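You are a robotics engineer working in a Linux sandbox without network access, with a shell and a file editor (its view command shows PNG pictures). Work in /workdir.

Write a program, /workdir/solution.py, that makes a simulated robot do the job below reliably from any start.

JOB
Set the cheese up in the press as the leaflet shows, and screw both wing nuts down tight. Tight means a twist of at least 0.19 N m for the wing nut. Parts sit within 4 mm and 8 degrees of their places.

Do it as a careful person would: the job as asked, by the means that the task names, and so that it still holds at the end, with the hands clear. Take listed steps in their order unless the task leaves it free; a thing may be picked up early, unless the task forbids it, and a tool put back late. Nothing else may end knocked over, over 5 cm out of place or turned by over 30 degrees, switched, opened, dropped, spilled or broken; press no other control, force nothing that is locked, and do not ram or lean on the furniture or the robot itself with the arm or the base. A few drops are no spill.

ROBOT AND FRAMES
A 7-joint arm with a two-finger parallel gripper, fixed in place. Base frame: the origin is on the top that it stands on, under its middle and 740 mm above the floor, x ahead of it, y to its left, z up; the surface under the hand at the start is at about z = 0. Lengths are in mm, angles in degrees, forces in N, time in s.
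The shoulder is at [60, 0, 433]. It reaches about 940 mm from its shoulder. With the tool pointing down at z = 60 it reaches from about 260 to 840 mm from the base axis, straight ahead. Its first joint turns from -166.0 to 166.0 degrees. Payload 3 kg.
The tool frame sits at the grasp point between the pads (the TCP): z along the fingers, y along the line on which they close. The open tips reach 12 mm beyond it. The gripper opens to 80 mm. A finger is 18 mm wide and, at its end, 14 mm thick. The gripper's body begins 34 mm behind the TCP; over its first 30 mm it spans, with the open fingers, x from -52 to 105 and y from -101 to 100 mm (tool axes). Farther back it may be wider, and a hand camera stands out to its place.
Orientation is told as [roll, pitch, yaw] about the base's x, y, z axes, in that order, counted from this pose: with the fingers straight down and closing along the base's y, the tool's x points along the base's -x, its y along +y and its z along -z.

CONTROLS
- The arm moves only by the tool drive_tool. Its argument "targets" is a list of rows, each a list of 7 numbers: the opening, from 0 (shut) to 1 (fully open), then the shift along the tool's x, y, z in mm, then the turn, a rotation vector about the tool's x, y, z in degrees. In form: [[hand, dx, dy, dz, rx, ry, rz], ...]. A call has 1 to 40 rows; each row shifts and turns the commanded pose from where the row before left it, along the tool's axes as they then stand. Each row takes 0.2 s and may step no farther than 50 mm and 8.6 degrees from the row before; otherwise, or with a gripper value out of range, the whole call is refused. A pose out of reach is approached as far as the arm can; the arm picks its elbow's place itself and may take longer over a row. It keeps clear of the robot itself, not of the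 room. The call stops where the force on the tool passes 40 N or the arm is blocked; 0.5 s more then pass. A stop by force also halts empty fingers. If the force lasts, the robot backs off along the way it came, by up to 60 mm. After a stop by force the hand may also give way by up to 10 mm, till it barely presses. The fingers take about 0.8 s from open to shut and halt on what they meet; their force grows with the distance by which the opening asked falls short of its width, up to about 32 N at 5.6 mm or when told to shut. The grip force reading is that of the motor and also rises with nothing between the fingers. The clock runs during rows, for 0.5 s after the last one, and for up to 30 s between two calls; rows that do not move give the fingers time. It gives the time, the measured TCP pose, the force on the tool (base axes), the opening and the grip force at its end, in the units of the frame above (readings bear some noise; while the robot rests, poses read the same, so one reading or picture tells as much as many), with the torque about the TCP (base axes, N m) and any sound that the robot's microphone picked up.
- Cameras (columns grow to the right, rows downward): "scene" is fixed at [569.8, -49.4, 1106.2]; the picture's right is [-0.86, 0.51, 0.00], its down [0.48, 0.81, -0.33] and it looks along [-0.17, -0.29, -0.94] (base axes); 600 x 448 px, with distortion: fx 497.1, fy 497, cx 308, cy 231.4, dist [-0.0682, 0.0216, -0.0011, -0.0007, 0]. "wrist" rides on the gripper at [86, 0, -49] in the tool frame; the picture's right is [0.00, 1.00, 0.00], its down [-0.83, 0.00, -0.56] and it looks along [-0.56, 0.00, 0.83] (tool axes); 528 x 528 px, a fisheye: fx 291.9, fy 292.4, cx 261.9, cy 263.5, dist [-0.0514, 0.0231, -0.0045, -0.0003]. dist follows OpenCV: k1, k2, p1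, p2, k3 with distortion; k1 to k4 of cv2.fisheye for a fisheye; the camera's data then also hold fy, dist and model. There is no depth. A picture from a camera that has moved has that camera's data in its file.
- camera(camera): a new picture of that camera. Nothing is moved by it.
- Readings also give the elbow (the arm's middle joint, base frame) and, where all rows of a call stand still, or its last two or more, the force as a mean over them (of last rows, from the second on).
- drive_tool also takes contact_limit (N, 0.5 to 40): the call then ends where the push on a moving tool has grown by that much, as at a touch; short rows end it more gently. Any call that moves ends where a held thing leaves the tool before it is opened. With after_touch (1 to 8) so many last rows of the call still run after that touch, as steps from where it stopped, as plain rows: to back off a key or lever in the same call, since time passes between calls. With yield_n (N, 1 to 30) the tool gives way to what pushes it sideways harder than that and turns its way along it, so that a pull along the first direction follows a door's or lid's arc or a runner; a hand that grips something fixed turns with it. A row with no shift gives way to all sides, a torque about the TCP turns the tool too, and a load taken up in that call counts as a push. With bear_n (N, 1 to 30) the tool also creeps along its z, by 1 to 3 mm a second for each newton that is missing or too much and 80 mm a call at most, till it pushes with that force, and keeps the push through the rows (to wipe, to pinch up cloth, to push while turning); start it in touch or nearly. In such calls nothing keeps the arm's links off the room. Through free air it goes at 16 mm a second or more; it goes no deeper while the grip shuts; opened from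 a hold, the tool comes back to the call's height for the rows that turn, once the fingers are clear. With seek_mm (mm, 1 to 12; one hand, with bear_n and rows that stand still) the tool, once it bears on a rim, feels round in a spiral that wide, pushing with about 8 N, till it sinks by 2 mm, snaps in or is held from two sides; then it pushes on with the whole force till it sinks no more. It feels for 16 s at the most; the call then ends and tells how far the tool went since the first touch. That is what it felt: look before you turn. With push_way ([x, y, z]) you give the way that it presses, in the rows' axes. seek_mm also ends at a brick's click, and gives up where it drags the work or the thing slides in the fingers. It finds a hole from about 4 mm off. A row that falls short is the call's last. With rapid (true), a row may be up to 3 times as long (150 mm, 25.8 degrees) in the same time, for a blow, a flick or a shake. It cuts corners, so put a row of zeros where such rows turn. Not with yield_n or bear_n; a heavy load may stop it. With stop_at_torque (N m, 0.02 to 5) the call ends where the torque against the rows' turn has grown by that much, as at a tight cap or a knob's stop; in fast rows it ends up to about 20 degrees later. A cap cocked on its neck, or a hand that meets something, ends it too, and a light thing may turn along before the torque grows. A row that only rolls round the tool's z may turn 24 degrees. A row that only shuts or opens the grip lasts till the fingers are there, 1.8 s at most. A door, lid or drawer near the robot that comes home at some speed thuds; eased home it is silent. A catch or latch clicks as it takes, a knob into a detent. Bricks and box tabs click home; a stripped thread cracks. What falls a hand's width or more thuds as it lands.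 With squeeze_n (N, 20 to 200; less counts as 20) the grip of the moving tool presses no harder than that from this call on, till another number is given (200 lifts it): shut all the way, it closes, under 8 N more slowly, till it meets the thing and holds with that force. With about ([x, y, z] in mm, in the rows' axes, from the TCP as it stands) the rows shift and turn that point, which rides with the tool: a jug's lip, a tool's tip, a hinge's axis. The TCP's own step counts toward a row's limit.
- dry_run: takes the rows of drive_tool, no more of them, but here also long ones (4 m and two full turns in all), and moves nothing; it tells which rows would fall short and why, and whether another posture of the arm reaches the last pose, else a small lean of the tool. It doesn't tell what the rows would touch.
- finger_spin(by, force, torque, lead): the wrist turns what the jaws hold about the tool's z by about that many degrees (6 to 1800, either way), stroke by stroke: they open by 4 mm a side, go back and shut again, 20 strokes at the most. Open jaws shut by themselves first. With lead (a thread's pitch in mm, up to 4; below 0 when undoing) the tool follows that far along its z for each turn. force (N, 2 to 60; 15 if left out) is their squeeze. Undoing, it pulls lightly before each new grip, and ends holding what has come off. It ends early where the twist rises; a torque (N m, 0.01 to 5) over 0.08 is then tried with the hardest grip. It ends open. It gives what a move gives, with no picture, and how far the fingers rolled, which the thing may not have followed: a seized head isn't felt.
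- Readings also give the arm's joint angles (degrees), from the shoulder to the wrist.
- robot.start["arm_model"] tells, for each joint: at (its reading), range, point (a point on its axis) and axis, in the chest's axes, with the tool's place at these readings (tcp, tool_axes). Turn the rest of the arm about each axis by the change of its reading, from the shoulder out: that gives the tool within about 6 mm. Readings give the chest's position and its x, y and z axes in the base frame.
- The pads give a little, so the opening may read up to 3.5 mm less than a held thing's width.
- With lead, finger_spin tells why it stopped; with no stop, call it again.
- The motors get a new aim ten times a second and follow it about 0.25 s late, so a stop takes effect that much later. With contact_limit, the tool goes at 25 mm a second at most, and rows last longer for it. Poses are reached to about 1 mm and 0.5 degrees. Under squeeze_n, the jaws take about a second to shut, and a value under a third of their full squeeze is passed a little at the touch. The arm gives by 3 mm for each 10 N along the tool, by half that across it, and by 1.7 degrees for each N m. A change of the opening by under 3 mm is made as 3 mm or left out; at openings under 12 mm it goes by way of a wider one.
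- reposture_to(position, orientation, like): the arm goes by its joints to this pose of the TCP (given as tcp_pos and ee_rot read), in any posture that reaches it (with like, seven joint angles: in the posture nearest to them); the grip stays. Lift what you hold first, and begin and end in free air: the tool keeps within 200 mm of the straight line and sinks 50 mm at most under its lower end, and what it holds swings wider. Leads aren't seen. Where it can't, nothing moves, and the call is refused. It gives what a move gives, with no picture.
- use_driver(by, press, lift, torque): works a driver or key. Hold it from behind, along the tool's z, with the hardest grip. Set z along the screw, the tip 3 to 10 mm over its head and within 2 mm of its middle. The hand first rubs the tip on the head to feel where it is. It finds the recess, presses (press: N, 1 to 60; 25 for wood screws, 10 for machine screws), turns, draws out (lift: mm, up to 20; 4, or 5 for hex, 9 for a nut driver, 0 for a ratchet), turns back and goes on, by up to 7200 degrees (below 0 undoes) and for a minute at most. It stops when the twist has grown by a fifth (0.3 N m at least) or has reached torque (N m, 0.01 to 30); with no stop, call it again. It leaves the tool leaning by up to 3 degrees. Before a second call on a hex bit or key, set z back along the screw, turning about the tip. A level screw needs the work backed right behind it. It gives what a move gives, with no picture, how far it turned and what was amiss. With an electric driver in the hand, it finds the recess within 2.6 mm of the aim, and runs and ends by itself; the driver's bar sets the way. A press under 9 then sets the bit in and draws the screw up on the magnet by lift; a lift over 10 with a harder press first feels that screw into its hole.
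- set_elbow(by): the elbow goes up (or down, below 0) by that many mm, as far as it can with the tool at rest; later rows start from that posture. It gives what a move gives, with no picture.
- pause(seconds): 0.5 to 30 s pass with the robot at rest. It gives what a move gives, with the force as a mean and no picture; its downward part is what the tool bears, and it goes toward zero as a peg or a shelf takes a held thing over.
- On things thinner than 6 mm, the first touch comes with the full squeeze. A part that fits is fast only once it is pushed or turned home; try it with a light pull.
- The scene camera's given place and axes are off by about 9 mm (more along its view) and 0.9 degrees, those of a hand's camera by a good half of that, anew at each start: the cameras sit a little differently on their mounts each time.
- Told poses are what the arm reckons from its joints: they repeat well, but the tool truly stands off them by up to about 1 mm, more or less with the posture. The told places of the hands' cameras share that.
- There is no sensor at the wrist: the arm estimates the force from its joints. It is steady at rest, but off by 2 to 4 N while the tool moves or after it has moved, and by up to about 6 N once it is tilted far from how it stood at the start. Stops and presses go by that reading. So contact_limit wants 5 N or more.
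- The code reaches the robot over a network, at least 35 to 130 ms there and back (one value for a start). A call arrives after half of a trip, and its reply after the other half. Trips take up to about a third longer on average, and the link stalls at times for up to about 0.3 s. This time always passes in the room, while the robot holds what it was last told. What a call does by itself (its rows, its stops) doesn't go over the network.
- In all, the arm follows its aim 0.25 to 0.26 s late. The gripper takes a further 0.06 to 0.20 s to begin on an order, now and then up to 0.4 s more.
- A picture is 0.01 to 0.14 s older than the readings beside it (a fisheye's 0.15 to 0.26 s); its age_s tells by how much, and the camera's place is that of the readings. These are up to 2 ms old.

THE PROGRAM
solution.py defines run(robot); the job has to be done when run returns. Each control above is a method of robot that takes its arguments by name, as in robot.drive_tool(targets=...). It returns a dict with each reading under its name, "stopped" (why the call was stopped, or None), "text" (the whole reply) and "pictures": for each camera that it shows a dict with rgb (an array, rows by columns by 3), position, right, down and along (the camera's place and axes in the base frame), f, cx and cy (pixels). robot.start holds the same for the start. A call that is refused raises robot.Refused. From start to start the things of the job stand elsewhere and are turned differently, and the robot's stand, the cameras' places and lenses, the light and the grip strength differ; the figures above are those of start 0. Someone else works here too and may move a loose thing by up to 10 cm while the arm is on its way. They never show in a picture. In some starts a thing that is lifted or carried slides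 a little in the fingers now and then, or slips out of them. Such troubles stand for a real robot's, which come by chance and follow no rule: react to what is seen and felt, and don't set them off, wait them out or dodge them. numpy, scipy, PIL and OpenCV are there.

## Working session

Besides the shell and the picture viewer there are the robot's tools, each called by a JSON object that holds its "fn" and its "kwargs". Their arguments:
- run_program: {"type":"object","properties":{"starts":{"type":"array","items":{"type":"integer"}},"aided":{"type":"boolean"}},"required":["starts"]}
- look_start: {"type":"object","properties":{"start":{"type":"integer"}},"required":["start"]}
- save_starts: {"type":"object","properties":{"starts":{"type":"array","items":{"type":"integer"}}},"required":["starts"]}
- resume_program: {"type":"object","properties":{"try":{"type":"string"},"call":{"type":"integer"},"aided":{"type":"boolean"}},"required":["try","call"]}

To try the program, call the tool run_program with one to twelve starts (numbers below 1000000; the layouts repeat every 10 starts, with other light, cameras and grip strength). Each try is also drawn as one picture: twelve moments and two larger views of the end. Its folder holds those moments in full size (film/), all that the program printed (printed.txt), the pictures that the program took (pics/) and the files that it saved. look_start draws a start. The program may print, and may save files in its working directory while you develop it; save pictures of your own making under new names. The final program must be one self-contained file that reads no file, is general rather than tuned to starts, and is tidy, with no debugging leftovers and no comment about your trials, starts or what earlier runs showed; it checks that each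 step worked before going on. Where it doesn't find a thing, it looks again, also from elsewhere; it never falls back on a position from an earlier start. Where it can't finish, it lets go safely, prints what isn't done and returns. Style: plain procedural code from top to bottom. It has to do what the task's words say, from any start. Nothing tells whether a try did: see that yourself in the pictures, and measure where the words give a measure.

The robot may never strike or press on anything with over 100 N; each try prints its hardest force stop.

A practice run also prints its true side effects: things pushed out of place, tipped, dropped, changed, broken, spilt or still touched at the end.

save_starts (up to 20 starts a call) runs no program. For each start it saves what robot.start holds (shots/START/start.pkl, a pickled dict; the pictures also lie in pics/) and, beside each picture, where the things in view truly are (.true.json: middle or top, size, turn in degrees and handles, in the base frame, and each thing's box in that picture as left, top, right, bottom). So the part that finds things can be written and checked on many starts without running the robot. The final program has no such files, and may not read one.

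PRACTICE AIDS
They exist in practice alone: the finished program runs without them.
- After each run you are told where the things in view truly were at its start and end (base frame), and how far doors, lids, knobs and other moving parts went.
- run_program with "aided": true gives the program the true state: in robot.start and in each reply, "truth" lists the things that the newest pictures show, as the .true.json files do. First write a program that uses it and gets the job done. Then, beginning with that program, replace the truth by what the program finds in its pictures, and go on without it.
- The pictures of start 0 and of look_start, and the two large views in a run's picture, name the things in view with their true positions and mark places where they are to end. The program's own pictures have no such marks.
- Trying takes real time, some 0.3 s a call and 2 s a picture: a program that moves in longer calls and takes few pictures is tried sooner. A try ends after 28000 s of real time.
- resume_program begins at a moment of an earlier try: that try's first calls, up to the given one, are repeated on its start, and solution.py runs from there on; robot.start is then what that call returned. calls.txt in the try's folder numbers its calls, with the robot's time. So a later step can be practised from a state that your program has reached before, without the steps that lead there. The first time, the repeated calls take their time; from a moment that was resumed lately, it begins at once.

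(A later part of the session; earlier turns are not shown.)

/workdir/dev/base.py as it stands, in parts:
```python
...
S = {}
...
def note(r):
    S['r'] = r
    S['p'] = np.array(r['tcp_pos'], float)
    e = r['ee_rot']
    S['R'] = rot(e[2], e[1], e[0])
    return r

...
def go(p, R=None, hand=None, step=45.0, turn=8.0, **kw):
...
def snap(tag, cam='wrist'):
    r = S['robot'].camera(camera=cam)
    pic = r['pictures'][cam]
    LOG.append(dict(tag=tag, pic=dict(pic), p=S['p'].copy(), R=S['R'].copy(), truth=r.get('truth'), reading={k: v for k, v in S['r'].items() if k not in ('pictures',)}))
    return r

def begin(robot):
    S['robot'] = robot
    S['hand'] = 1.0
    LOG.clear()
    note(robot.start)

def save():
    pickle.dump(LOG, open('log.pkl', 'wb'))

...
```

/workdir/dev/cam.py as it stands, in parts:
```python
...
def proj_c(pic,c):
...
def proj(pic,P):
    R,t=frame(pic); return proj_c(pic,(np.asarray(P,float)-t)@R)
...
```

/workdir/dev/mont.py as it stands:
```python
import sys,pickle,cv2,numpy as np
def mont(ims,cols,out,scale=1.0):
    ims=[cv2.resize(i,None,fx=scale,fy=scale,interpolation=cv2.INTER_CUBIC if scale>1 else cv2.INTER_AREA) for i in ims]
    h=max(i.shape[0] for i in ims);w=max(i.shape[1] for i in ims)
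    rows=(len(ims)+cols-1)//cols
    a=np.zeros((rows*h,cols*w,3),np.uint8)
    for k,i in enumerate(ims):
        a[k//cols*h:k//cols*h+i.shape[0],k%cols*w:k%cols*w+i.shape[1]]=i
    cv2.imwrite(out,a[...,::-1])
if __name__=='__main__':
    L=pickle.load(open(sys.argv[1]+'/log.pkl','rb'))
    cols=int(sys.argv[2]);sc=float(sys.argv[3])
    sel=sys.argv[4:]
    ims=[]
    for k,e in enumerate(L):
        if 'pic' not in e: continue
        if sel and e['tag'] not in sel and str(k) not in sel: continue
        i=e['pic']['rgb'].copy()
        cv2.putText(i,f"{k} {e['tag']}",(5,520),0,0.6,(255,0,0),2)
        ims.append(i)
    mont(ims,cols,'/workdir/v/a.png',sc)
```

View /workdir/v/a.png

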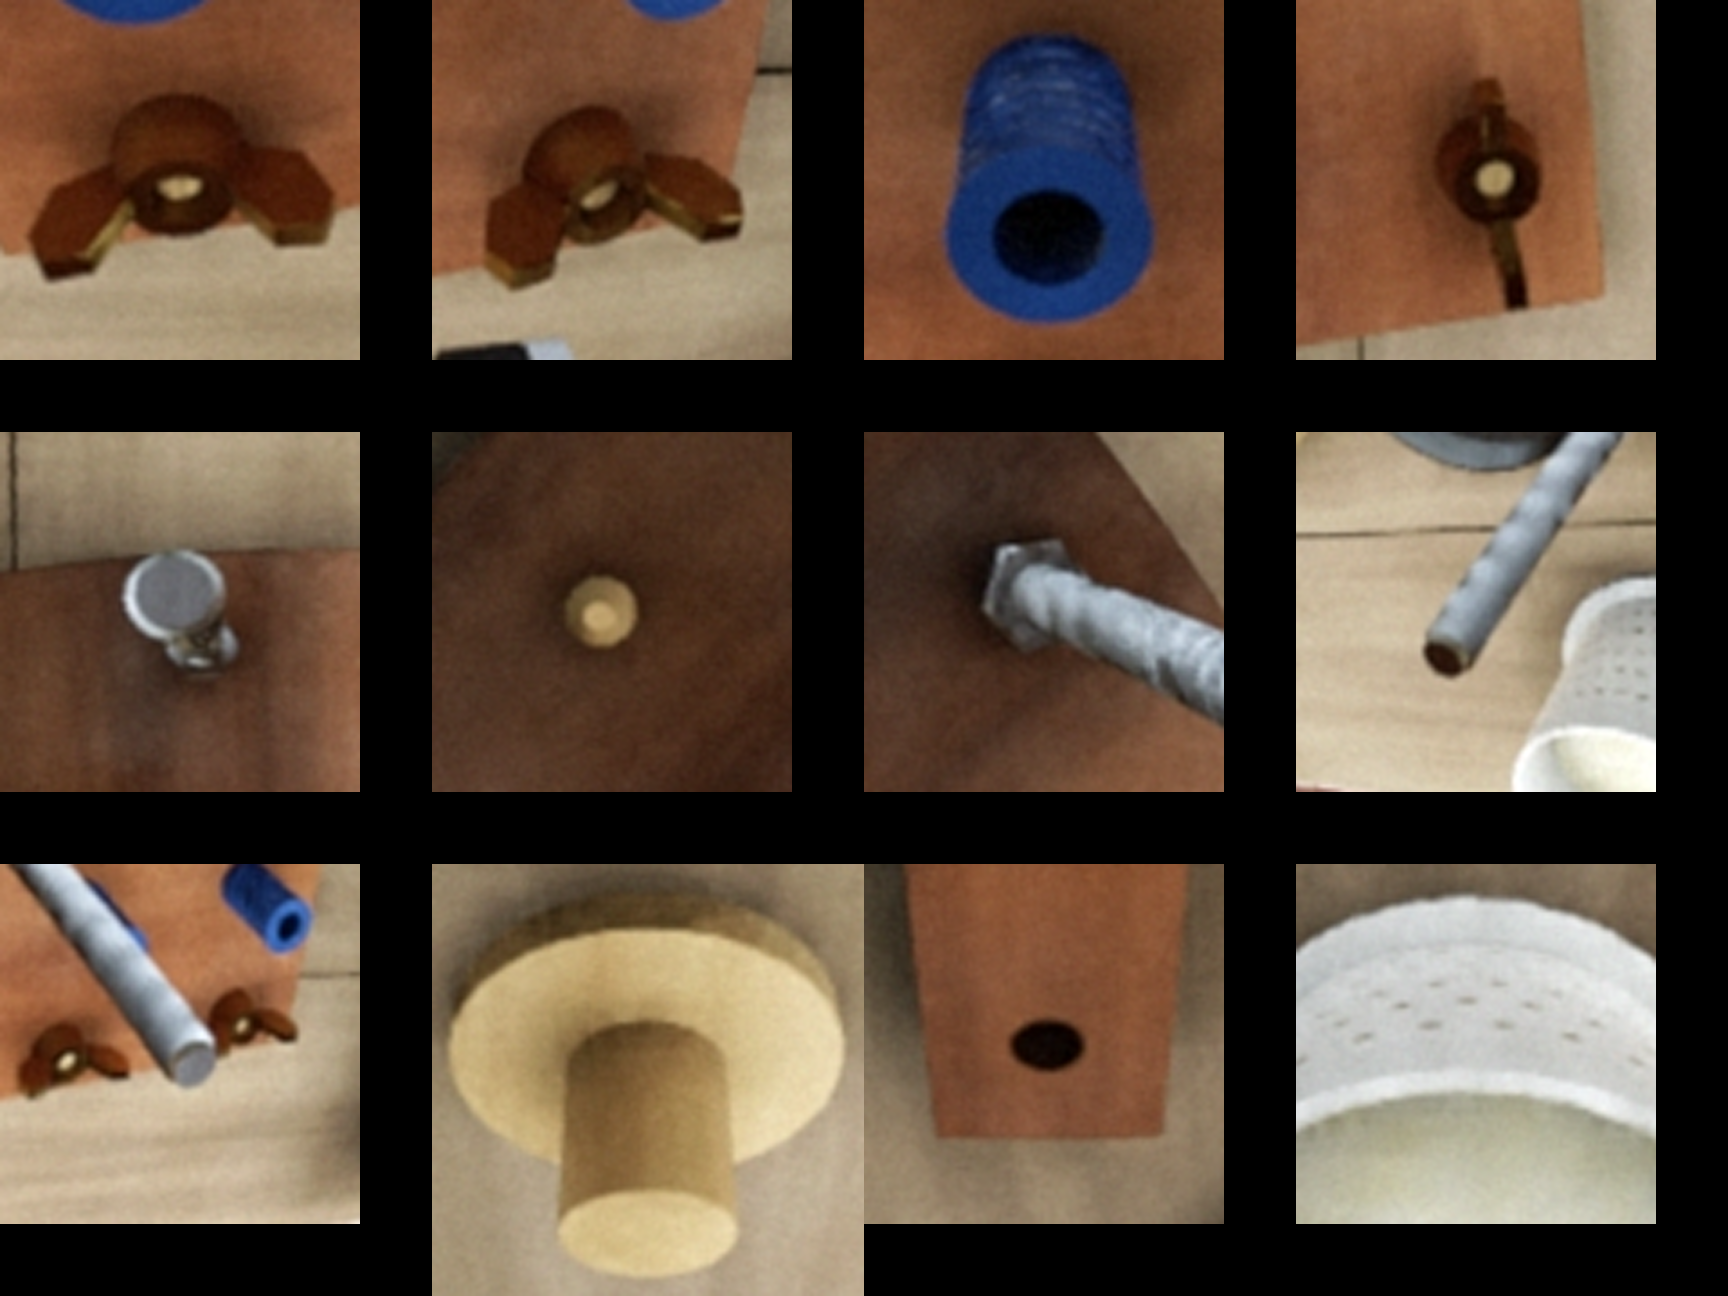

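```bash
cd /workdir/dev; cat > kin.py <<'EOF'
import numpy as np,pickle
from scipy.spatial.transform import Rotation as Rot
from scipy.optimize import least_squares
M=pickle.load(open('/workdir/shots/0/start.pkl','rb'))['arm_model']
DOWN=np.diag([-1.,1,-1])
def rot(yaw,pitch=0,roll=0): return Rot.from_euler('xyz',[roll,pitch,yaw],degrees=True).as_matrix()@DOWN
def fk(q,full=False):
    R=np.eye(3);t=np.array([0,0,433.]);pts=[]
    for a,p,q0,qq in zip(M['axis'],M['point'],M['at'],q):
        pts.append(R@p+t)
        r=Rot.from_rotvec(np.array(a)/np.linalg.norm(a)*np.radians(qq-q0)).as_matrix()
        t=t+R@(p-r@p);R=R@r
    if full: return pts
    return R@M['tcp']+t, R@np.array(M['tool_axes']).T
lo,hi=np.array(M['range']).T
def ik(p,R,q0,w=0.02):
    def f(q):
        a,B=fk(q)
        return np.r_[a-p,np.degrees(Rot.from_matrix(B@R.T).as_rotvec())*5,w*(q-q0)]
    r=least_squares(f,np.clip(q0,lo+.1,hi-.1),bounds=(lo,hi))
    return r.x,np.linalg.norm(r.fun[:6])
if __name__=='__main__':
    np.set_printoptions(precision=1,suppress=True,linewidth=200)
    print(fk([-66.1,-75.1,118.3,161.2,112.4,67.1,-137.8]))
    print(fk([-7.6, 53.6, 4.5, 85.9, -5.6, 40.7, -0.9]))
    for rho in (180,197,220,250,280,300,320):
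        for z in (20,35,60,80,120,200,300):
            q0=np.array([0,20,0,170,0,-10,0.]);
            q,e=ik(np.array([60+rho,0,z]),rot(0),q0)
            best=(q,e)
            if e>.5:
                for s in (20,40,70):
                    q,e=ik(np.array([60+rho,0,z]),rot(0),np.array([-s,20,s,170,s/2,-10,0.]),.002)
                    if e<.5: break
            P=fk(q,True)
            print(rho,z,q,round(e,2),'elbow',P[3],'wrist',P[4])
EOF
python3 kin.py
```

```text
(array([341.5,  49.5,  90.2]), array([[-0., -1., -0.],
       [-1.,  0.,  0.],
       [-0.,  0., -1.]]))
(array([762. , -46.8, 109.8]), array([[-1., -0.,  0.],
       [-0.,  1., -0.],
       [-0., -0., -1.]]))
180 20 [ -0.   45.6   0.  171.5   0.  -33.   -0. ] 23.95 elbow [343.5   0.  595.3] wrist [178.    0.  239.1]
180 35 [ -0.   42.4   0.  173.9   0.  -33.   -0. ] 19.68 elbow [333.9   0.  611. ] wrist [173.1   0.  252.6]
180 60 [-22.8  41.1  25.9 174.   32.  -33.  -29.4] 20.52 elbow [317.1 -68.8 622.4] wrist [187.9  43.2 268.8]
180 80 [-34.8  39.8  40.6 174.   50.  -33.  -44.9] 21.87 elbow [296.4 -98.9 635.6] wrist [203.9  62.1 289.5]
180 120 [  41.2   16.2  -16.9  168.4  130.1    6.1 -105.3] 0.0 elbow [199.2  89.9 714.5] wrist [263.2  84.9 327. ]
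180 200 [-56.4 -83.9  96.2 174.   90.   87.9 -49.9] 62.0 elbow [-46.3 307.9 457.7] wrist [259.6  67.3 405. ]
180 300 [-56.4 -99.   64.7 174.   61.7 105.5 -51.8] 45.46 elbow [-53.7 305.9 418.3] wrist [237.9  66.8 528.3]
197 20 [ -0.   45.6   0.  170.1   0.  -33.   -0. ] 16.05 elbow [343.6   0.  595.1] wrist [186.3   0.  235.2]
197 35 [ -0.   42.5   0.  172.5   0.  -33.   -0. ] 11.86 elbow [334.3   0.  610.3] wrist [181.7   0.  248.4]
197 60 [-19.9  39.8  22.7 174.   27.  -33.  -25. ] 9.69 elbow [316.1 -59.1 627. ] wrist [188.8  37.1 268.1]
197 80 [-33.3  38.8  38.8 174.   46.2 -33.  -41.7] 10.98 elbow [295.7 -93.1 639.1] wrist [204.4  58.5 288.5]
197 120 [  35.9   16.4  -12.9  166.6  125.3    4.4 -101.8] 0.0 elbow [205.5  82.6 713.5] wrist [275.   86.1 327. ]
197 200 [-56.7 -80.2  95.3 174.   90.   83.1 -50. ] 48.24 elbow [-42.9 306.5 479.5] wrist [259.6  67.4 404.6]
197 300 [-56.5 -99.   66.7 174.   64.7 104.2 -51.5] 33.33 elbow [-52.1 306.3 415.8] wrist [240.9  67.3 522. ]
220 20 [ -0.   45.7   0.  168.2   0.  -33.   -0. ] 5.52 elbow [344.    0.  594.4] wrist [197.9   0.  229.8]
220 35 [ -0.   42.7   0.  170.5   0.  -33.   -0. ] 1.43 elbow [335.1  -0.  609.1] wrist [193.5   0.  242.8]
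220 60 [  4.1  35.9  -4.8 174.   -5.7 -30.    5.1] 0.06 elbow [311.9  11.1 640.6] wrist [192.4  -7.8 267. ]
220 80 [ 27.   35.  -32.4 174.  -37.8 -30.1  33.4] 0.07 elbow [292.6  68.8 651.8] wrist [206.6 -48.4 287. ]
220 120 [ 43.6  29.  -55.7 174.  -65.7 -26.1  54.9] 0.09 elbow [247.5  84.3 686.8] wrist [229.5 -72.  327. ]
220 200 [-57.  -75.9  94.1 174.   90.   77.6 -50.2] 29.42 elbow [-38.7 303.1 504.2] wrist [259.5  67.6 405. ]
220 300 [-56.5 -99.   69.1 174.   68.6 102.5 -51.1] 16.72 elbow [-50.4 306.8 412.6] wrist [244.3  67.8 514.2]
250 20 [  0.   44.3   0.  165.3   0.  -29.6   0. ] 0.01 elbow [339.7   0.  601.7] wrist [222.  -0. 227.]
250 35 [  0.   40.4   0.  167.3   0.  -27.7   0. ] 0.01 elbow [327.6   0.  620.3] wrist [222.  -0. 242.]
250 60 [  0.   33.4   0.  170.6   0.  -24.    0. ] 0.0 elbow [303.    0.  651.3] wrist [222.  -0. 267.]
250 80 [  0.   27.4   0.  173.    0.  -20.4   0. ] 0.0 elbow [278.7   0.  675.7] wrist [222.  -0. 287.]
250 120 [ 19.5  17.  -31.2 174.  -45.5 -12.3  34.3] 0.07 elbow [225.2  13.3 714.5] wrist [237.4 -49.6 327. ]
250 200 [-57.1 -71.4  92.4 174.   90.   71.5 -50.6] 4.55 elbow [-34.3 297.1 530.6] wrist [259.6  68.  406.6]
250 300 [ 51.3 -81.4 -65.9 174.  -65.2  83.9  45.8] 0.3 elbow [ -73.6 -287.   513.5] wrist [249.  -63.  507.1]
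280 20 [  0.   42.3   0.  161.8   0.  -24.1   0. ] 0.0 elbow [333.8   0.  611.2] wrist [252.  -0. 227.]
280 35 [  0.   38.6   0.  163.7   0.  -22.3   0. ] 0.0 elbow [321.7   0.  628.5] wrist [252.  -0. 242.]
280 60 [  0.   32.    0.  166.7   0.  -18.8   0. ] 0.0 elbow [297.7   0.  657.1] wrist [252.  -0. 267.]
280 80 [  0.   26.5   0.  169.    0.  -15.4   0. ] 0.0 elbow [274.8   0.  679.1] wrist [252.  -0. 287.]
280 120 [  0.   14.5   0.  172.8   0.   -7.3   0. ] 0.0 elbow [219.    0.  718.4] wrist [252.  -0. 327.]
280 200 [ 47.1 -17.9 -63.1 174.  -49.   21.3  32.2] 0.11 elbow [ 72.  -95.2 745.2] wrist [265.7 -46.9 407. ]
280 300 [ 23.4 -41.7 -30.9 174.  -27.8  46.9  19.2] 0.14 elbow [ -67.4 -101.4  716.2] wrist [257.1 -29.  507. ]
300 20 [  0.   41.4   0.  159.3   0.  -20.8   0. ] 0.0 elbow [331.1   0.  615.3] wrist [272.  -0. 227.]
300 35 [  0.   37.8   0.  161.2   0.  -19.    0. ] 0.0 elbow [319.1   0.  631.9] wrist [272.  -0. 242.]
300 60 [  0.   31.6   0.  164.    0.  -15.6   0. ] 0.0 elbow [295.8   0.  659. ] wrist [272.  -0. 267.]
300 80 [  0.   26.3   0.  166.1   0.  -12.4   0. ] 0.0 elbow [274.    0.  679.8] wrist [272.  -0. 287.]
300 120 [  0.   15.1   0.  169.7   0.   -4.8   0. ] 0.0 elbow [222.1   0.  716.6] wrist [272.  -0. 327.]
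300 200 [  0.   -8.4   0.  173.8   0.   14.6   0. ] 0.01 elbow [ 95.3   0.  757.7] wrist [272.  -0. 407.]
300 300 [  0.  -32.8   0.  171.9   0.   40.9   0. ] 0.01 elbow [-41.6   0.  743.5] wrist [272.  -0. 507.]
320 20 [  0.   40.9   0.  156.7   0.  -17.6   0. ] 0.0 elbow [329.2   0.  618. ] wrist [292.  -0. 227.]
320 35 [  0.   37.4   0.  158.4   0.  -15.8   0. ] 0.0 elbow [317.5   0.  633.9] wrist [292.  -0. 242.]
320 60 [  0.   31.4   0.  161.2   0.  -12.6   0. ] 0.0 elbow [295.1   0.  659.8] wrist [292.  -0. 267.]
320 80 [  0.   26.4   0.  163.2   0.   -9.6   0. ] 0.0 elbow [274.5   0.  679.4] wrist [292.  -0. 287.]
320 120 [  0.   15.9   0.  166.5   0.   -2.5   0. ] 0.0 elbow [226.2   0.  714.2] wrist [292.  -0. 327.]
320 200 [  0.   -5.6   0.  170.3   0.   15.3   0. ] 0.01 elbow [111.1   0.  755.6] wrist [292.  -0. 407.]
320 300 [  0.  -28.1   0.  168.6   0.   39.5   0. ] 0.01 elbow [-16.    0.  750.7] wrist [292.  -0. 507.]
```

```bash
cd /workdir/dev; cat > k2.py <<'EOF'
from kin import *
np.set_printoptions(precision=0,suppress=True,linewidth=200)
rng=np.random.default_rng(0)
def ikphi(p,phi,q0):
    W=p+[-88*np.cos(np.radians(phi)),88*np.sin(np.radians(phi)),207]
    def f(q):
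        q=np.r_[q,0];a,B=fk(q)
        return np.r_[a-p,(B[:,2]-[0,0,-1])*300,fk(q,True)[4]-W]
    r=least_squares(f,q0[:6],bounds=(lo[:6],hi[:6]),max_nfev=40)
    return r.x,np.linalg.norm(r.fun)
for rho,z in((197,25),(197,70),(197,150),(240,25),(240,150)):
    print('rho',rho,'z',z)
    for phi in (0,30,50,70,90,110,140,180):
        sols=[]
        for q0 in ([0,30,0,170,0,-20,0],[-60,-70,110,160,110,60,0],[40,20,-10,168,120,5,0],[-30,40,40,170,50,-30,0],[60,70,-70,160,-60,60,0],[60,60,-60,165,90,20,0],[-60,60,60,165,-90,20,0]):
            q,e=ikphi(np.array([60.+rho,0,z]),phi,np.array(q0,float))
            if e<1.5:
                E=fk(np.r_[q,0],True)[3]
                if all(np.linalg.norm(E-s)>5 for s in sols):
                    sols.append(E);print('   phi',phi,q,'elbow',E)
EOF
python3 k2.py
```

```text
rho 197 z 25
   phi 30 [-35. -98. 153. 169. 154.  88.] elbow [-168.  203.  317.]
   phi 50 [-59. -83. 142. 167. 140.  73.] elbow [-64. 301. 404.]
   phi 70 [-84. -65. 140. 163. 133.  53.] elbow [ 77. 317. 509.]
   phi 90 [-109.  -50.  148.  159.  133.   34.] elbow [197. 257. 582.]
   phi 110 [-133.  -43.  159.  156.  140.   22.] elbow [266. 180. 612.]
   phi 140 [ 22.  40.  -8. 152. 155.  13.] elbow [310.  89. 623.]
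rho 197 z 70
   phi 50 [-56. -79. 134. 173. 133.  74.] elbow [-73. 298. 439.]
   phi 70 [-81. -54. 132. 169. 125.  47.] elbow [ 77. 295. 571.]
   phi 90 [-111.  -37.  145.  165.  127.   26.] elbow [191. 213. 644.]
   phi 110 [-137.  -31.  160.  161.  136.   14.] elbow [246. 138. 664.]
   phi 140 [ 19.  30.  -6. 156. 154.   7.] elbow [278.  66. 667.]
rho 197 z 150
   phi 90 [-16.   9.  39. 171. 112.  -6.] elbow [181.  19. 736.]
   phi 110 [-15.  10.  34. 167. 128.  -7.] elbow [192.  12. 731.]
   phi 140 [ -9.  12.  20. 162. 151.  -8.] elbow [202.   7. 727.]
rho 240 z 25
   phi 0 [ -0.  44.   0. 167.   0. -31.] elbow [338.   0. 604.]
   phi 50 [-63. -90. 136. 162. 135.  77.] elbow [-34. 307. 373.]
   phi 70 [-89. -66. 136. 158. 125.  51.] elbow [115. 313. 510.]
   phi 90 [-119.  -48.  149.  154.  126.   28.] elbow [233. 226. 594.]
   phi 110 [-143.  -41.  164.  150.  134.   15.] elbow [288. 143. 618.]
   phi 140 [ 16.  40.  -4. 145. 152.   6.] elbow [318.  66. 622.]
rho 240 z 150
   phi 90 [-46.  22.  62. 164. 103. -20.] elbow [220. -62. 711.]
   phi 110 [-30.  17.  45. 160. 123. -14.] elbow [218. -24. 718.]
   phi 140 [-15.  16.  25. 155. 148. -13.] elbow [222.  -8. 716.]
```

```bash
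cd /workdir/dev; cat > e2.py <<'EOF'

def show(tag, r):
    print(tag, r['tcp_pos'], r['ee_rot'], 'q', r['joint angles'], 'el', r['elbow'], 'F', r['contact_force'], 't', r['t'], r['stopped'])

def still(n=2):
    return note(S['robot'].drive_tool(targets=[[S['hand'], 0, 0, 0, 0, 0, 0]] * n))

def run(robot):
    begin(robot)
    show('a', go([520, -59, 330], rot(0)))
    for i in range(3): show('still', still())
    for k, (x, y, z, yaw) in enumerate([(541, -59, 330, 0), (541, -59, 260, 0), (541, -59, 260, 90), (541, -59, 260, 175), (541, -59, 260, -90), (541, -20, 130, -90 + 35), (541, -59, 130, 50)]):
        if S['p'][2] < 250: go([S['p'][0], S['p'][1], 280])
        if abs(yaw - S['r']['ee_rot'][2]) > 170:
            go(S['p'], rot(45))
        go([x, y, max(z, 280)], rot(yaw)); 
        show('v', go([x, y, z], rot(yaw))); show('  ', still())
        snap('cal%d' % k)
    go([S['p'][0], S['p'][1], 330]); go([420, 100, 330], rot(0))
    for tag, p, o in (('h1', [480, 250, 620], [0, -90, 0]), ('h2', [480, 250, 620], [90, -90, 0]), ('h3', [480, 250, 620], [90, 0, 0]), ('h4', [480, 250, 620], [90, 90, 0]),('h5', [480, 280, 800], [160, 0, 0])):
        try:
            show(tag, note(robot.reposture_to(position=p, orientation=o))); still()
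            snap(tag, 'scene')
        except robot.Refused as e:
            print(tag, 'refused', e)
    show('back', note(robot.reposture_to(position=[400, 50, 330], orientation=[0, 0, 0], like=[0, -20, 0, 160, 0, 40, 0])))
    show('dn', go([375, 50, 160], rot(0)))
    try:
        r = note(robot.reposture_to(position=[340, 50, 170], orientation=[0, 0, 180], like=[0, 16, 25, 155, 148, -13, 30]))
        show('flip', r); print(r['text'])
    except robot.Refused as e:
        print('refused', e)
    show('s', still()); snap('flip')
    for p in ([260, 40, 170], [250, 40, 120], [250, 40, 70], [250, 40, 200], [300, 40, 260], [380, 0, 280]):
        show(str(p), go(p, rot(180))); show('  ', still())
        if p[2] < 130: snap('near'); snap('nears', 'scene')
    save()
EOF
cat base.py e2.py > ../solution.py
```

```text
(no output)
```

{"fn": "run_program", "kwargs": {"starts": [9], "aided": true}}

```text
start 9: the program ran to its end; ended at 93 s after 72 calls; force stops 1, the hardest at 40 N; side effects: none; picture: runs/004_start9/film.png
truly, at the start (base frame, mm): press base middle [541.0, -59.0, 110.0], turned -178.0 degrees; whey pan middle [761.0, -46.0, 10.0], turned 177.0 degrees; cheese mould middle [714.0, 143.0, 43.0], turned 172.0 degrees; wooden follower middle [908.0, -30.0, 30.0], turned 170.0 degrees; press bar middle [228.0, -166.0, 12.0], turned 170.0 degrees; press spring middle [341.0, 23.0, 28.0], turned -170.0 degrees; press spring middle [262.0, 9.0, 28.0], turned -170.0 degrees; wing nut middle [335.0, 88.0, 24.0], turned -170.0 degrees; wing nut middle [246.0, 72.0, 24.0], turned -170.0 degrees; leaflet middle [745.0, -271.0, 133.0], turned -177.0 degrees; peg board middle [296.0, 46.0, 10.0], turned -170.0 degrees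; small farm cheese middle [150.0, -360.0, 22.0], turned 180.0 degrees
truly, at the end (base frame, mm): press base middle [511.0, -66.0, 110.0], turned -177.0 degrees; whey pan middle [761.0, -46.0, 10.0], turned 177.0 degrees; cheese mould middle [714.0, 143.0, 43.0], turned 172.0 degrees; wooden follower middle [908.0, -30.0, 30.0], turned 170.0 degrees; press bar middle [228.0, -166.0, 12.0], turned 170.0 degrees; press spring middle [330.0, 22.0, 28.0], turned -173.0 degrees; press spring middle [251.0, 11.0, 28.0], turned -173.0 degrees; wing nut middle [327.0, 87.0, 24.0], turned -173.0 degrees; wing nut middle [238.0, 75.0, 24.0], turned -173.0 degrees; peg board middle [286.0, 46.0, 10.0], turned -173.0 degrees
: 77.9
tcp_pos: [377.3, -5.1, 175.3]
ee_rot: [8.9, 3.6, -150.4]
contact_force: [-1.2, -0.9, -0.7]
torque: [0.02, -0.25, -0.02]
finger_gap: 80.0
grip_force: 0.0
joint angles: [-5.7, 14.5, 21.8, 150.1, 128.5, -16.7, 35.4]
elbow: [216.1, 15.0, 720.0]
chest position: [0.1, 0.1, 433.1]
chest axes: [[1.0, 0.0, 0.0], [0.0, 1.0, 0.0], [0.0, 0.0, 1.0]]
stops so far: 1, the hardest at 40 N
stopped: the force on the tool passed its limit at 40 N (the readings are from after the stop); the commanded pose is now the measured one
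s [377.3, -4.9, 175.0] [8.7, 3.6, -150.3] q [-6.2, 14.6, 22.1, 150.0, 128.7, -16.7, 35.0] el [215.9, 14.0, 720.0] F [-1.3, -1.2, -0.7] t 78.8 None
[260, 40, 170] [259.7, 39.9, 171.1] [0.2, 0.2, -179.8] q [-13.1, 8.6, 33.1, 160.7, 157.3, -12.9, 41.6] el [182.9, 18.2, 734.9] F [0.6, -1.1, 0.1] t 80.2 None
   [260.3, 39.8, 169.9] [0.0, 0.0, -179.7] q [-13.4, 9.0, 33.1, 160.5, 157.2, -12.9, 41.4] el [185.0, 16.9, 734.0] F [0.5, -0.3, 0.1] t 81.2 None
[250, 40, 120] [249.6, 40.3, 119.4] [0.0, 0.0, 179.9] q [26.1, 17.4, 1.0, 162.2, 144.5, -0.5, 62.7] el [215.0, 77.8, 710.1] F [-2.1, -3.1, 1.6] t 82.4 None
   [249.8, 40.2, 119.5] [0.0, 0.1, 179.9] q [26.4, 17.4, 0.7, 162.2, 144.6, -0.5, 62.6] el [215.0, 77.8, 710.1] F [-1.9, -2.9, 1.9] t 83.3 None
[250, 40, 70] [249.7, 40.2, 70.0] [0.0, 0.0, 179.9] q [35.7, 29.7, -8.3, 157.6, 149.9, 8.1, 58.4] el [251.9, 122.9, 666.9] F [-1.9, -1.9, 1.3] t 84.4 None
   [250.3, 40.0, 70.5] [0.0, 0.1, 179.9] q [35.6, 29.6, -8.3, 157.6, 149.8, 8.0, 58.4] el [251.0, 122.0, 668.0] F [-2.1, -1.6, 1.4] t 85.3 None
[250, 40, 200] [250.7, 39.4, 200.0] [0.0, -0.2, 180.0] q [-65.4, 4.7, 82.9, 161.9, 164.9, -18.2, 31.9] el [150.1, 1.0, 746.8] F [-1.5, -0.7, -0.9] t 87.8 None
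   [250.7, 39.6, 199.8] [0.0, -0.2, 180.0] q [-65.2, 4.8, 82.8, 162.0, 164.8, -18.2, 32.0] el [150.1, 1.0, 746.8] F [-1.4, -0.6, -0.8] t 88.8 None
[300, 40, 260] [299.7, 39.9, 260.1] [0.0, -0.1, 180.0] q [-95.3, 12.2, 112.2, 153.7, 158.9, -32.9, 35.4] el [133.0, -42.9, 748.1] F [-3.5, -0.4, -0.2] t 89.9 None
   [299.5, 40.0, 259.8] [0.0, -0.1, 180.0] q [-95.2, 12.2, 112.2, 153.8, 158.9, -32.8, 35.5] el [133.0, -42.9, 748.1] F [-3.5, -0.3, 0.3] t 90.9 None
[380, 0, 280] [316.2, 31.5, 263.2] [-0.1, 0.3, -180.0] q [-94.6, 9.3, 107.5, 150.7, 163.5, -32.8, 26.9] el [136.0, -33.1, 749.1] F [-2.3, 0.0, 0.8] t 91.6 None
   [316.2, 31.6, 263.2] [-0.1, 0.4, 180.0] q [-94.7, 9.3, 107.6, 150.7, 163.5, -32.8, 27.0] el [136.0, -33.1, 749.1] F [-2.2, -0.1, 0.9] t 92.6 None
```

```bash
cd /workdir; cut -c1-200 runs/004_start9/printed.txt | head -32; cd dev; python3 -c "
import pickle,numpy as np,cv2
from cam import *
from mont import mont
L=pickle.load(open('../runs/004_start9/log.pkl','rb'))
ims=[]
for e in L:
    if e['tag'][0]=='h':
        pic=e['pic'];R=e['R'];p=e['p']
        # plane of the tool frame facing the camera most
        d=pic['position']-p; dt=R.T@d/np.linalg.norm(d); k=np.argmax(abs(dt)); ax=[i for i in range(3) if i!=k]
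        print(e['tag'],dt,ax)
        g=np.arange(-160,160,0.5); A,B=np.meshgrid(g,g)
        P=np.zeros(A.shape+(3,));P[...,ax[0]]=A;P[...,ax[1]]=B-(80 if ax[1]==2 else 0)
        if k==2: P[...,2]=-40
        uv=proj(pic,P@R.T+p).astype(np.float32)
        o=cv2.remap(pic['rgb'],uv[...,0],uv[...,1],cv2.INTER_CUBIC)
        for v in range(-150,160,50):
            cv2.line(o,(int((v+160)*2),0),(int((v+160)*2),640),(0,255,255) if v==0 else (0,160,0),1)
        for v in range(-250,160,50):
            y=int((v+160+(80 if ax[1]==2 else 0))*2)
            cv2.line(o,(0,y),(640,y),(0,255,255) if v==0 else (0,160,0),1)
        cv2.putText(o,e['tag']+str(ax),(5,20),0,.7,(255,0,0),2)
        ims.append(o)
mont(ims,3,'../v/a.png',0.9)
"
```

```text
a [519.6, -59.6, 330.4] [0.0, 0.0, 0.0] q [-18.1, -6.1, 10.7, 141.9, 1.7, 44.1, -8.7] el [109.0, 0.0, 755.9] F [-2.1, -0.7, 1.0] t 2.1 None
still [519.3, -59.2, 330.1] [0.0, 0.0, 0.0] q [-18.1, -6.1, 10.8, 141.9, 1.6, 44.1, -8.5] el [109.0, 0.0, 755.9] F [-2.4, -0.9, 1.7] t 3.8 None
still [519.3, -59.3, 330.1] [0.0, 0.0, 0.0] q [-18.1, -6.1, 10.8, 141.9, 1.6, 44.1, -8.6] el [109.0, 0.0, 755.9] F [-2.4, -1.0, 1.7] t 4.8 None
still [519.3, -59.3, 330.1] [0.0, 0.0, 0.0] q [-18.1, -6.1, 10.8, 141.9, 1.6, 44.1, -8.6] el [109.0, 0.0, 755.9] F [-2.4, -1.0, 1.7] t 5.7 None
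v [541.7, -58.8, 330.1] [0.0, 0.0, 0.0] q [-18.0, -2.6, 11.0, 137.9, 0.7, 44.7, -7.5] el [127.8, -6.2, 752.1] F [-1.5, -1.9, 1.9] t 7.2 None
   [541.7, -58.8, 330.1] [0.0, 0.0, 0.0] q [-18.0, -2.6, 11.0, 137.8, 0.7, 44.7, -7.5] el [127.8, -6.2, 752.1] F [-1.4, -1.9, 1.9] t 8.2 None
v [541.6, -59.0, 259.9] [0.0, 0.0, 0.0] q [-17.6, 5.9, 10.5, 140.2, -1.9, 34.0, -5.6] el [172.0, -20.1, 738.8] F [0.1, -0.5, 0.9] t 9.9 None
   [541.4, -58.9, 259.7] [0.0, 0.0, 0.0] q [-17.6, 5.9, 10.5, 140.3, -1.9, 34.0, -5.6] el [172.0, -20.1, 738.8] F [-0.4, -0.3, 0.9] t 10.9 None
v [541.6, -59.7, 260.4] [-0.1, 0.1, 89.8] q [-21.0, 5.9, 13.8, 140.3, -2.7, 33.9, -94.9] el [172.0, -22.1, 738.9] F [-1.9, -1.7, 0.5] t 14.6 None
   [541.3, -59.6, 260.4] [-0.1, 0.1, 89.9] q [-21.0, 5.8, 13.8, 140.3, -2.7, 33.9, -94.9] el [171.2, -22.1, 739.0] F [-1.9, -1.7, 0.3] t 15.6 None
v [540.3, -58.8, 259.6] [-0.1, -0.2, 175.0] q [-24.6, 6.0, 17.3, 140.2, -2.9, 34.2, -179.9] el [171.9, -23.9, 738.9] F [-2.4, 0.2, 0.9] t 19.1 None
   [540.1, -58.7, 259.6] [-0.1, -0.2, 175.0] q [-24.6, 6.0, 17.3, 140.3, -2.9, 34.2, -179.9] el [170.9, -24.0, 739.2] F [-2.3, 0.2, 0.9] t 20.1 None
v [541.5, -59.1, 260.4] [0.0, -0.3, -89.7] q [-7.8, 5.7, 0.8, 140.2, -0.7, 34.1, 83.3] el [172.9, -14.0, 739.1] F [-2.6, -0.8, 1.6] t 28.8 None
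   [541.2, -59.0, 260.4] [0.0, -0.3, -89.7] q [-7.8, 5.7, 0.8, 140.2, -0.7, 34.1, 83.3] el [172.0, -14.0, 739.1] F [-2.6, -0.7, 1.4] t 29.8 None
v [540.8, -19.3, 130.0] [0.0, 0.1, -55.3] q [-9.0, 25.3, 5.3, 138.9, -8.0, 16.1, 58.8] el [268.0, -25.0, 684.0] F [-1.0, -1.9, 0.0] t 32.7 None
   [540.4, -19.5, 129.9] [0.0, 0.1, -55.3] q [-9.0, 25.3, 5.3, 138.9, -8.1, 16.0, 58.8] el [268.0, -25.0, 684.0] F [-1.1, -1.8, 0.1] t 33.7 None
v [541.1, -59.5, 129.9] [0.1, 0.3, 50.1] q [-13.2, 25.7, 4.9, 138.1, -8.0, 16.7, -51.2] el [266.9, -41.0, 681.8] F [-1.5, -1.5, 1.6] t 39.9 None
   [540.9, -59.5, 130.0] [0.0, 0.2, 50.1] q [-13.3, 25.6, 4.9, 138.2, -8.0, 16.6, -51.2] el [266.9, -41.0, 681.8] F [-1.3, -1.4, 1.5] t 40.9 None
h1 [479.9, 250.0, 620.0] [146.4, -89.9, -146.5] q [89.8, -47.0, -37.9, 150.3, -124.2, 72.2, 108.8] el [110.0, -186.9, 696.0] F [-3.1, 0.1, -1.1] t 48.4 None
h2 [479.6, 250.2, 619.9] [47.4, -89.8, 42.8] q [29.3, -22.3, -18.7, 137.5, 88.8, 76.4, -116.6] el [31.1, -46.1, 755.2] F [-1.3, 0.1, 0.2] t 55.5 None
h3 [480.2, 249.8, 619.7] [90.0, 0.1, -0.2] q [25.9, -22.1, -15.9, 137.6, 89.8, 77.2, -26.8] el [29.0, -40.1, 756.1] F [-1.8, 0.1, 0.8] t 59.4 None
h4 [479.9, 250.2, 620.1] [173.7, 89.9, 83.8] q [25.4, -21.8, -15.5, 137.5, 90.0, 77.9, 63.0] el [30.0, -39.0, 756.0] F [-1.6, 0.0, -0.4] t 63.2 None
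h5 [479.7, 280.1, 799.9] [160.0, 0.0, -0.1] q [49.6, -13.0, -23.4, 134.1, 155.6, 110.7, -38.4] el [87.1, -19.1, 758.0] F [-0.7, 1.1, -2.0] t 67.4 None
back [400.2, 49.6, 330.1] [0.1, 0.2, 0.1] q [3.8, -27.7, 4.9, 162.7, 3.3, 45.1, 5.7] el [-14.0, 2.0, 751.1] F [-2.7, 1.1, -0.1] t 72.7 None
dn [375.2, 50.4, 160.8] [0.0, -0.1, 0.0] q [3.1, 4.9, 4.8, 169.2, -3.9, 5.9, 11.7] el [167.9, 13.0, 741.1] F [-2.8, 0.5, 0.8] t 74.2 None
flip [377.3, -5.1, 175.3] [8.9, 3.6, -150.4] q [-5.7, 14.5, 21.8, 150.1, 128.5, -16.7, 35.4] el [216.1, 15.0, 720.0] F [-1.2, -0.9, -0.7] t 77.9 the force on the tool passed its limit at 40 N (the rea
t: 77.9
tcp_pos: [377.3, -5.1, 175.3]
ee_rot: [8.9, 3.6, -150.4]
contact_force: [-1.2, -0.9, -0.7]
torque: [0.02, -0.25, -0.02]
finger_gap: 80.0
h1 [-0.93722685  0.34867309 -0.00573624] [1, 2]
h2 [-0.93827628  0.00567785  0.34584012] [1, 2]
h3 [0.00691061 0.93735518 0.34830663] [0, 2]
h4 [ 0.93639266 -0.0031169   0.35094028] [1, 2]
h5 [ 0.006878   -0.10528379  0.99441843] [0, 1]
```

View /workdir/v/a.png

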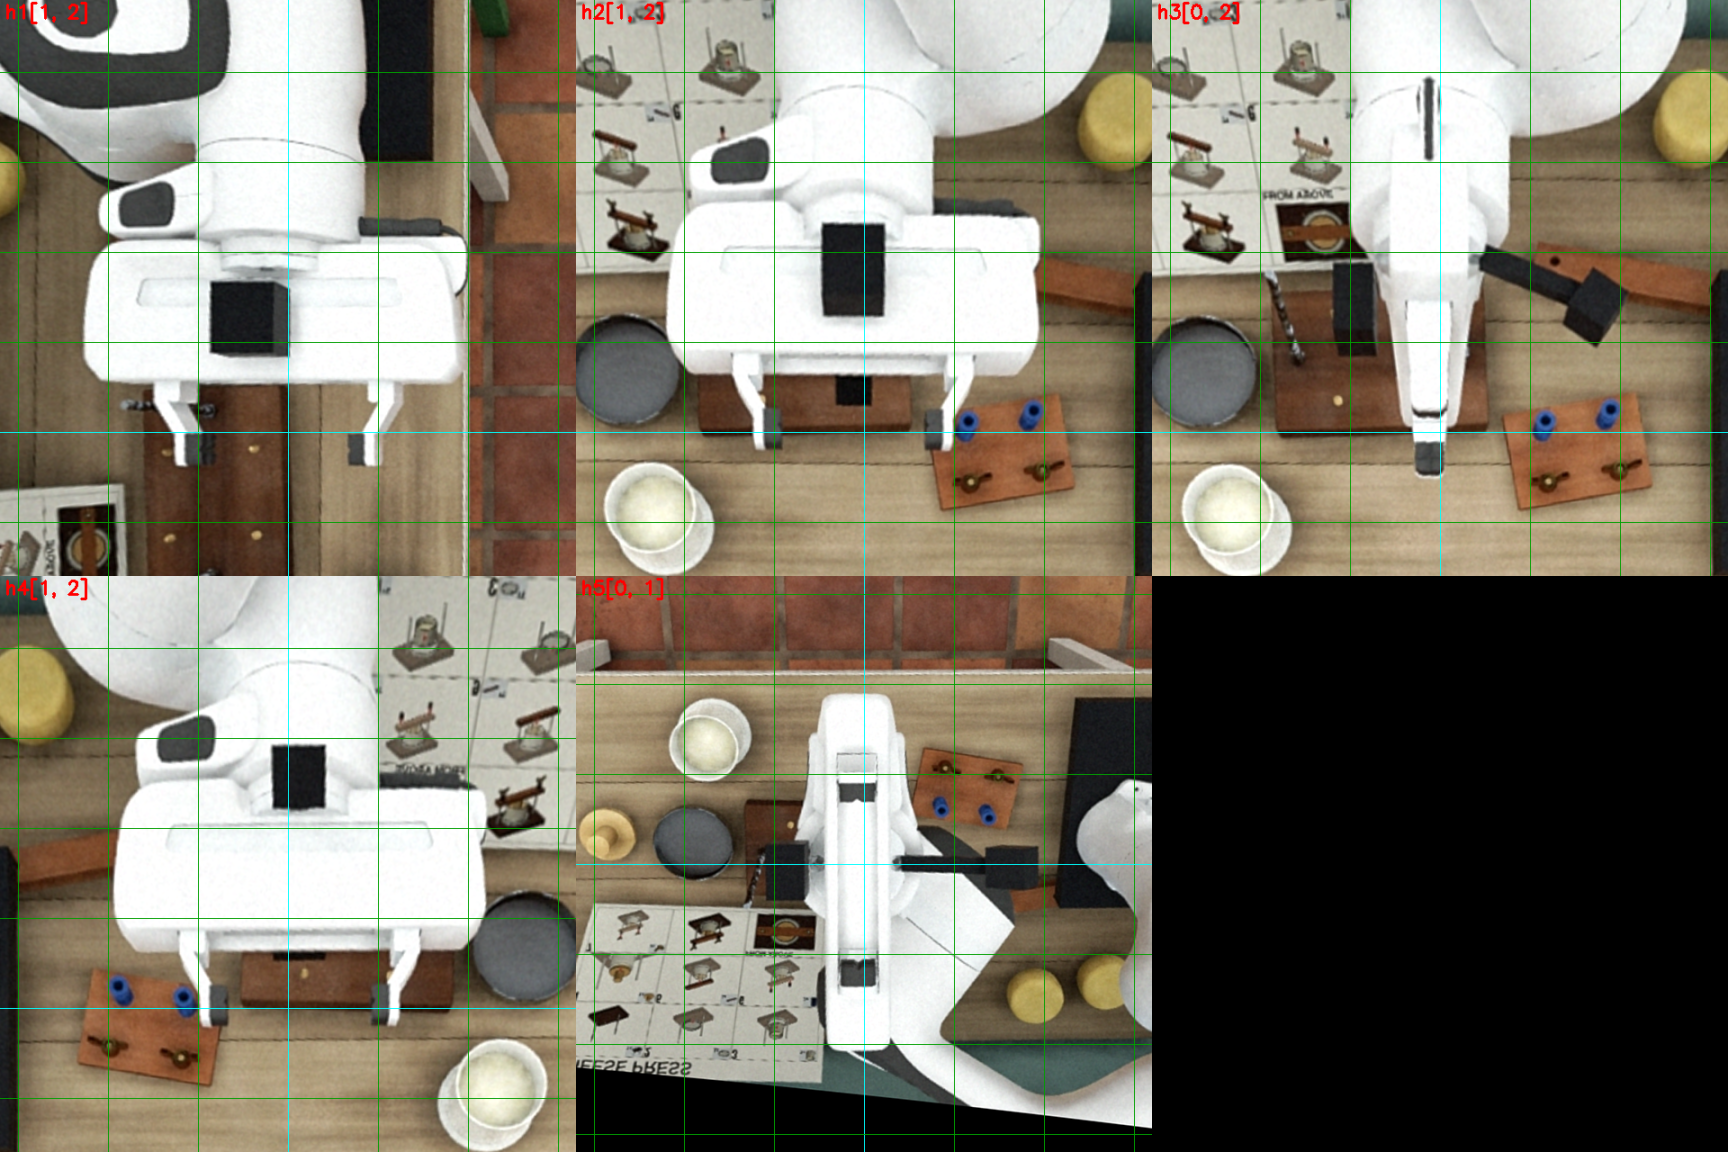

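```bash
cd /workdir/dev; cat > fit0.py <<'EOF'
import numpy as np, cv2, pickle
from scipy.spatial.transform import Rotation as Rot
from scipy.optimize import least_squares
from cam import proj_c
from mont import mont
def mkview(e):
    pic=e['pic']; v=dict(pic)
    v['img']=cv2.GaussianBlur(pic['rgb'].astype(np.float32),(0,0),0.6)
    v['Rc']=np.array([pic['right'],pic['down'],pic['along']],float).T
    v['tag']=e['tag']
    return v
def campose(v,cal):
    return v['Rc']@Rot.from_rotvec(np.radians(cal[3:6])).as_matrix(), v['position']+v['Rc']@cal[:3]
def project(v,cal,P):
    R,t=campose(v,cal); uv=proj_c(v,(P-t)@R)
    if len(cal)>6:
        c=np.array([v['cx'],v['cy']]); uv=c+(uv-c)*(1+cal[6]/100)
    return uv
def measure(v,cal,P,T,reach):
    uv=project(v,cal,P); t=project(v,cal,P+T*0.3)-uv; t/=np.linalg.norm(t,axis=1)[:,None]+1e-9
    n=np.c_[-t[:,1],t[:,0]]
    s=np.arange(-reach-1,reach+1.01,0.5)
    prof=0
    for o in (-1,0,1):
        q=(uv[:,None]+s[None,:,None]*n[:,None]+o*t[:,None]).astype(np.float32)
        prof=prof+cv2.remap(v['img'],q[...,0],q[...,1],cv2.INTER_LINEAR)/3
    g=np.linalg.norm(prof[:,2:]-prof[:,:-2],axis=2); s=s[1:-1]
    k=np.argmax((g*np.exp(-0.5*(s/reach)**2))[:,1:-1],1)+1; i=np.arange(len(P))
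    a,b,c=g[i,k-1],g[i,k],g[i,k+1]
    ok=(b>=a)&(b>=c)&(b>6)
    d=s[k]+0.5*np.clip(0.5*(a-c)/(a-2*b+c-1e-9),-1,1)
    ok&=(np.hypot(uv[:,0]-264,uv[:,1]-264)<285)&(uv.min(1)>4)&(uv[:,0]<523)&(uv[:,1]<400)
    return uv+d[:,None]*n,n,ok
def line(a,b,n):
    a,b=np.array(a,float),np.array(b,float); s=(np.arange(n)+.5)/n
    return a+s[:,None]*(b-a), np.tile((b-a)/np.linalg.norm(b-a),(n,1))
def circle(c,r,n,a0=0,a1=360):
    a=np.radians(a0+(a1-a0)*(np.arange(n)+.5)/n); d=np.c_[np.cos(a),np.sin(a),0*a]
    return np.array(c,float)+r*d, np.c_[-d[:,1],d[:,0],0*a]
def cat(L): return np.vstack([l[0] for l in L]),np.vstack([l[1] for l in L])
def place(PT,x,y,yaw):
    R=Rot.from_euler('z',yaw,degrees=True).as_matrix(); return PT[0]@R.T+[x,y,0],PT[1]@R.T
def solve(views,model,x0,getcal,reaches=(10,6,3,2,2),prior=None):
    x=np.array(x0,float)
    for reach in reaches:
        obs=[]
        for v in views:
            P,T=model(x,v,x); obs.append(measure(v,getcal(x),P,T,reach))
        xs=x.copy()
        def f(x):
            r=[((project(v,getcal(x),model(x,v,xs)[0])-m)*n).sum(1)[ok] for v,(m,n,ok) in zip(views,obs)]
            return np.concatenate(r+([prior(x)] if prior else []))
        r=least_squares(f,x,loss='cauchy',f_scale=max(0.4,reach/6)); x=r.x
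    print('n',len(r.fun),'median',np.median(abs(r.fun)).round(3))
    return x
def draw(v,cal,P,sc=2,box=None):
    im=cv2.resize(v['rgb'],None,fx=sc,fy=sc,interpolation=cv2.INTER_CUBIC)
    for u in project(v,cal,P):
        cv2.circle(im,tuple(int(a) for a in ((u+.5)*sc-.5)*16),16,(0,255,0),-1,cv2.LINE_AA,4)
    return im
EOF
cat > g1.py <<'EOF'
from fit0 import *
np.set_printoptions(precision=2,suppress=True,linewidth=200)
L=pickle.load(open('../runs/004_start9/log.pkl','rb'))
V=[mkview(e) for e in L if e['tag'].startswith('cal')]
def model(x,v,xs):
    cx,cy,yaw,h,a,b=x[7:13]
    out=[]
    C=[(a,b),(-a,b),(-a,-b),(a,-b)]
    for i in range(4):
        p,q=np.array(C[i]),np.array(C[(i+1)%4]); d=(q-p)/np.linalg.norm(q-p)
        out.append(line(np.r_[p+6*d,h],np.r_[q-6*d,h],50))
    return place(cat(out),cx,cy,yaw)
x=solve(V,model,[0]*7+[541,-59,2,24,130,85],lambda x:x[:7],prior=lambda x:np.r_[x[:3]/20,x[3:7]/5])
print(x)
for v in V:
    y=solve([v],lambda y,v,ys:model(np.r_[x[:7],y[:4],x[11:]],v,0),x[7:11],lambda y:x[:7],reaches=(2,2)); print(v['tag'],y-x[7:11])
x2=solve(V,model,x,lambda x:x[:6],prior=lambda x:np.r_[x[:3]/20,x[3:7]/5]);print(x2)
np.save('cal9.npy',x2)
mont([draw(v,x[:7],model(x,v,x)[0],1) for v in V[1:]],3,'../v/a.png')
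EOF
python3 g1.py
```

```text
n 1069 median 0.171
[  2.84 -29.74  38.    -0.25  -0.44   1.27   0.13 540.84 -59.22   1.37 -28.45 129.18  84.52]
n 175 median 0.145
cal0 [-0.54 -0.05 -0.03  0.5 ]
n 170 median 0.137
cal1 [ 0.15 -0.04 -0.   -0.1 ]
n 138 median 0.153
cal2 [ 0.03  0.46 -0.   -0.56]
n 154 median 0.159
cal3 [-0.19 -0.01 -0.04  0.04]
n 171 median 0.137
cal4 [0.16 0.26 0.04 0.14]
n 140 median 0.127
cal5 [ 0.04 -0.11  0.06 -0.06]
n 141 median 0.104
cal6 [-0.01 -0.05  0.05  0.07]
n 1073 median 0.171
[  2.99 -35.39  46.19  -0.3   -0.48   1.32   0.   540.84 -59.22   1.31 -38.16 129.28  84.56]
```

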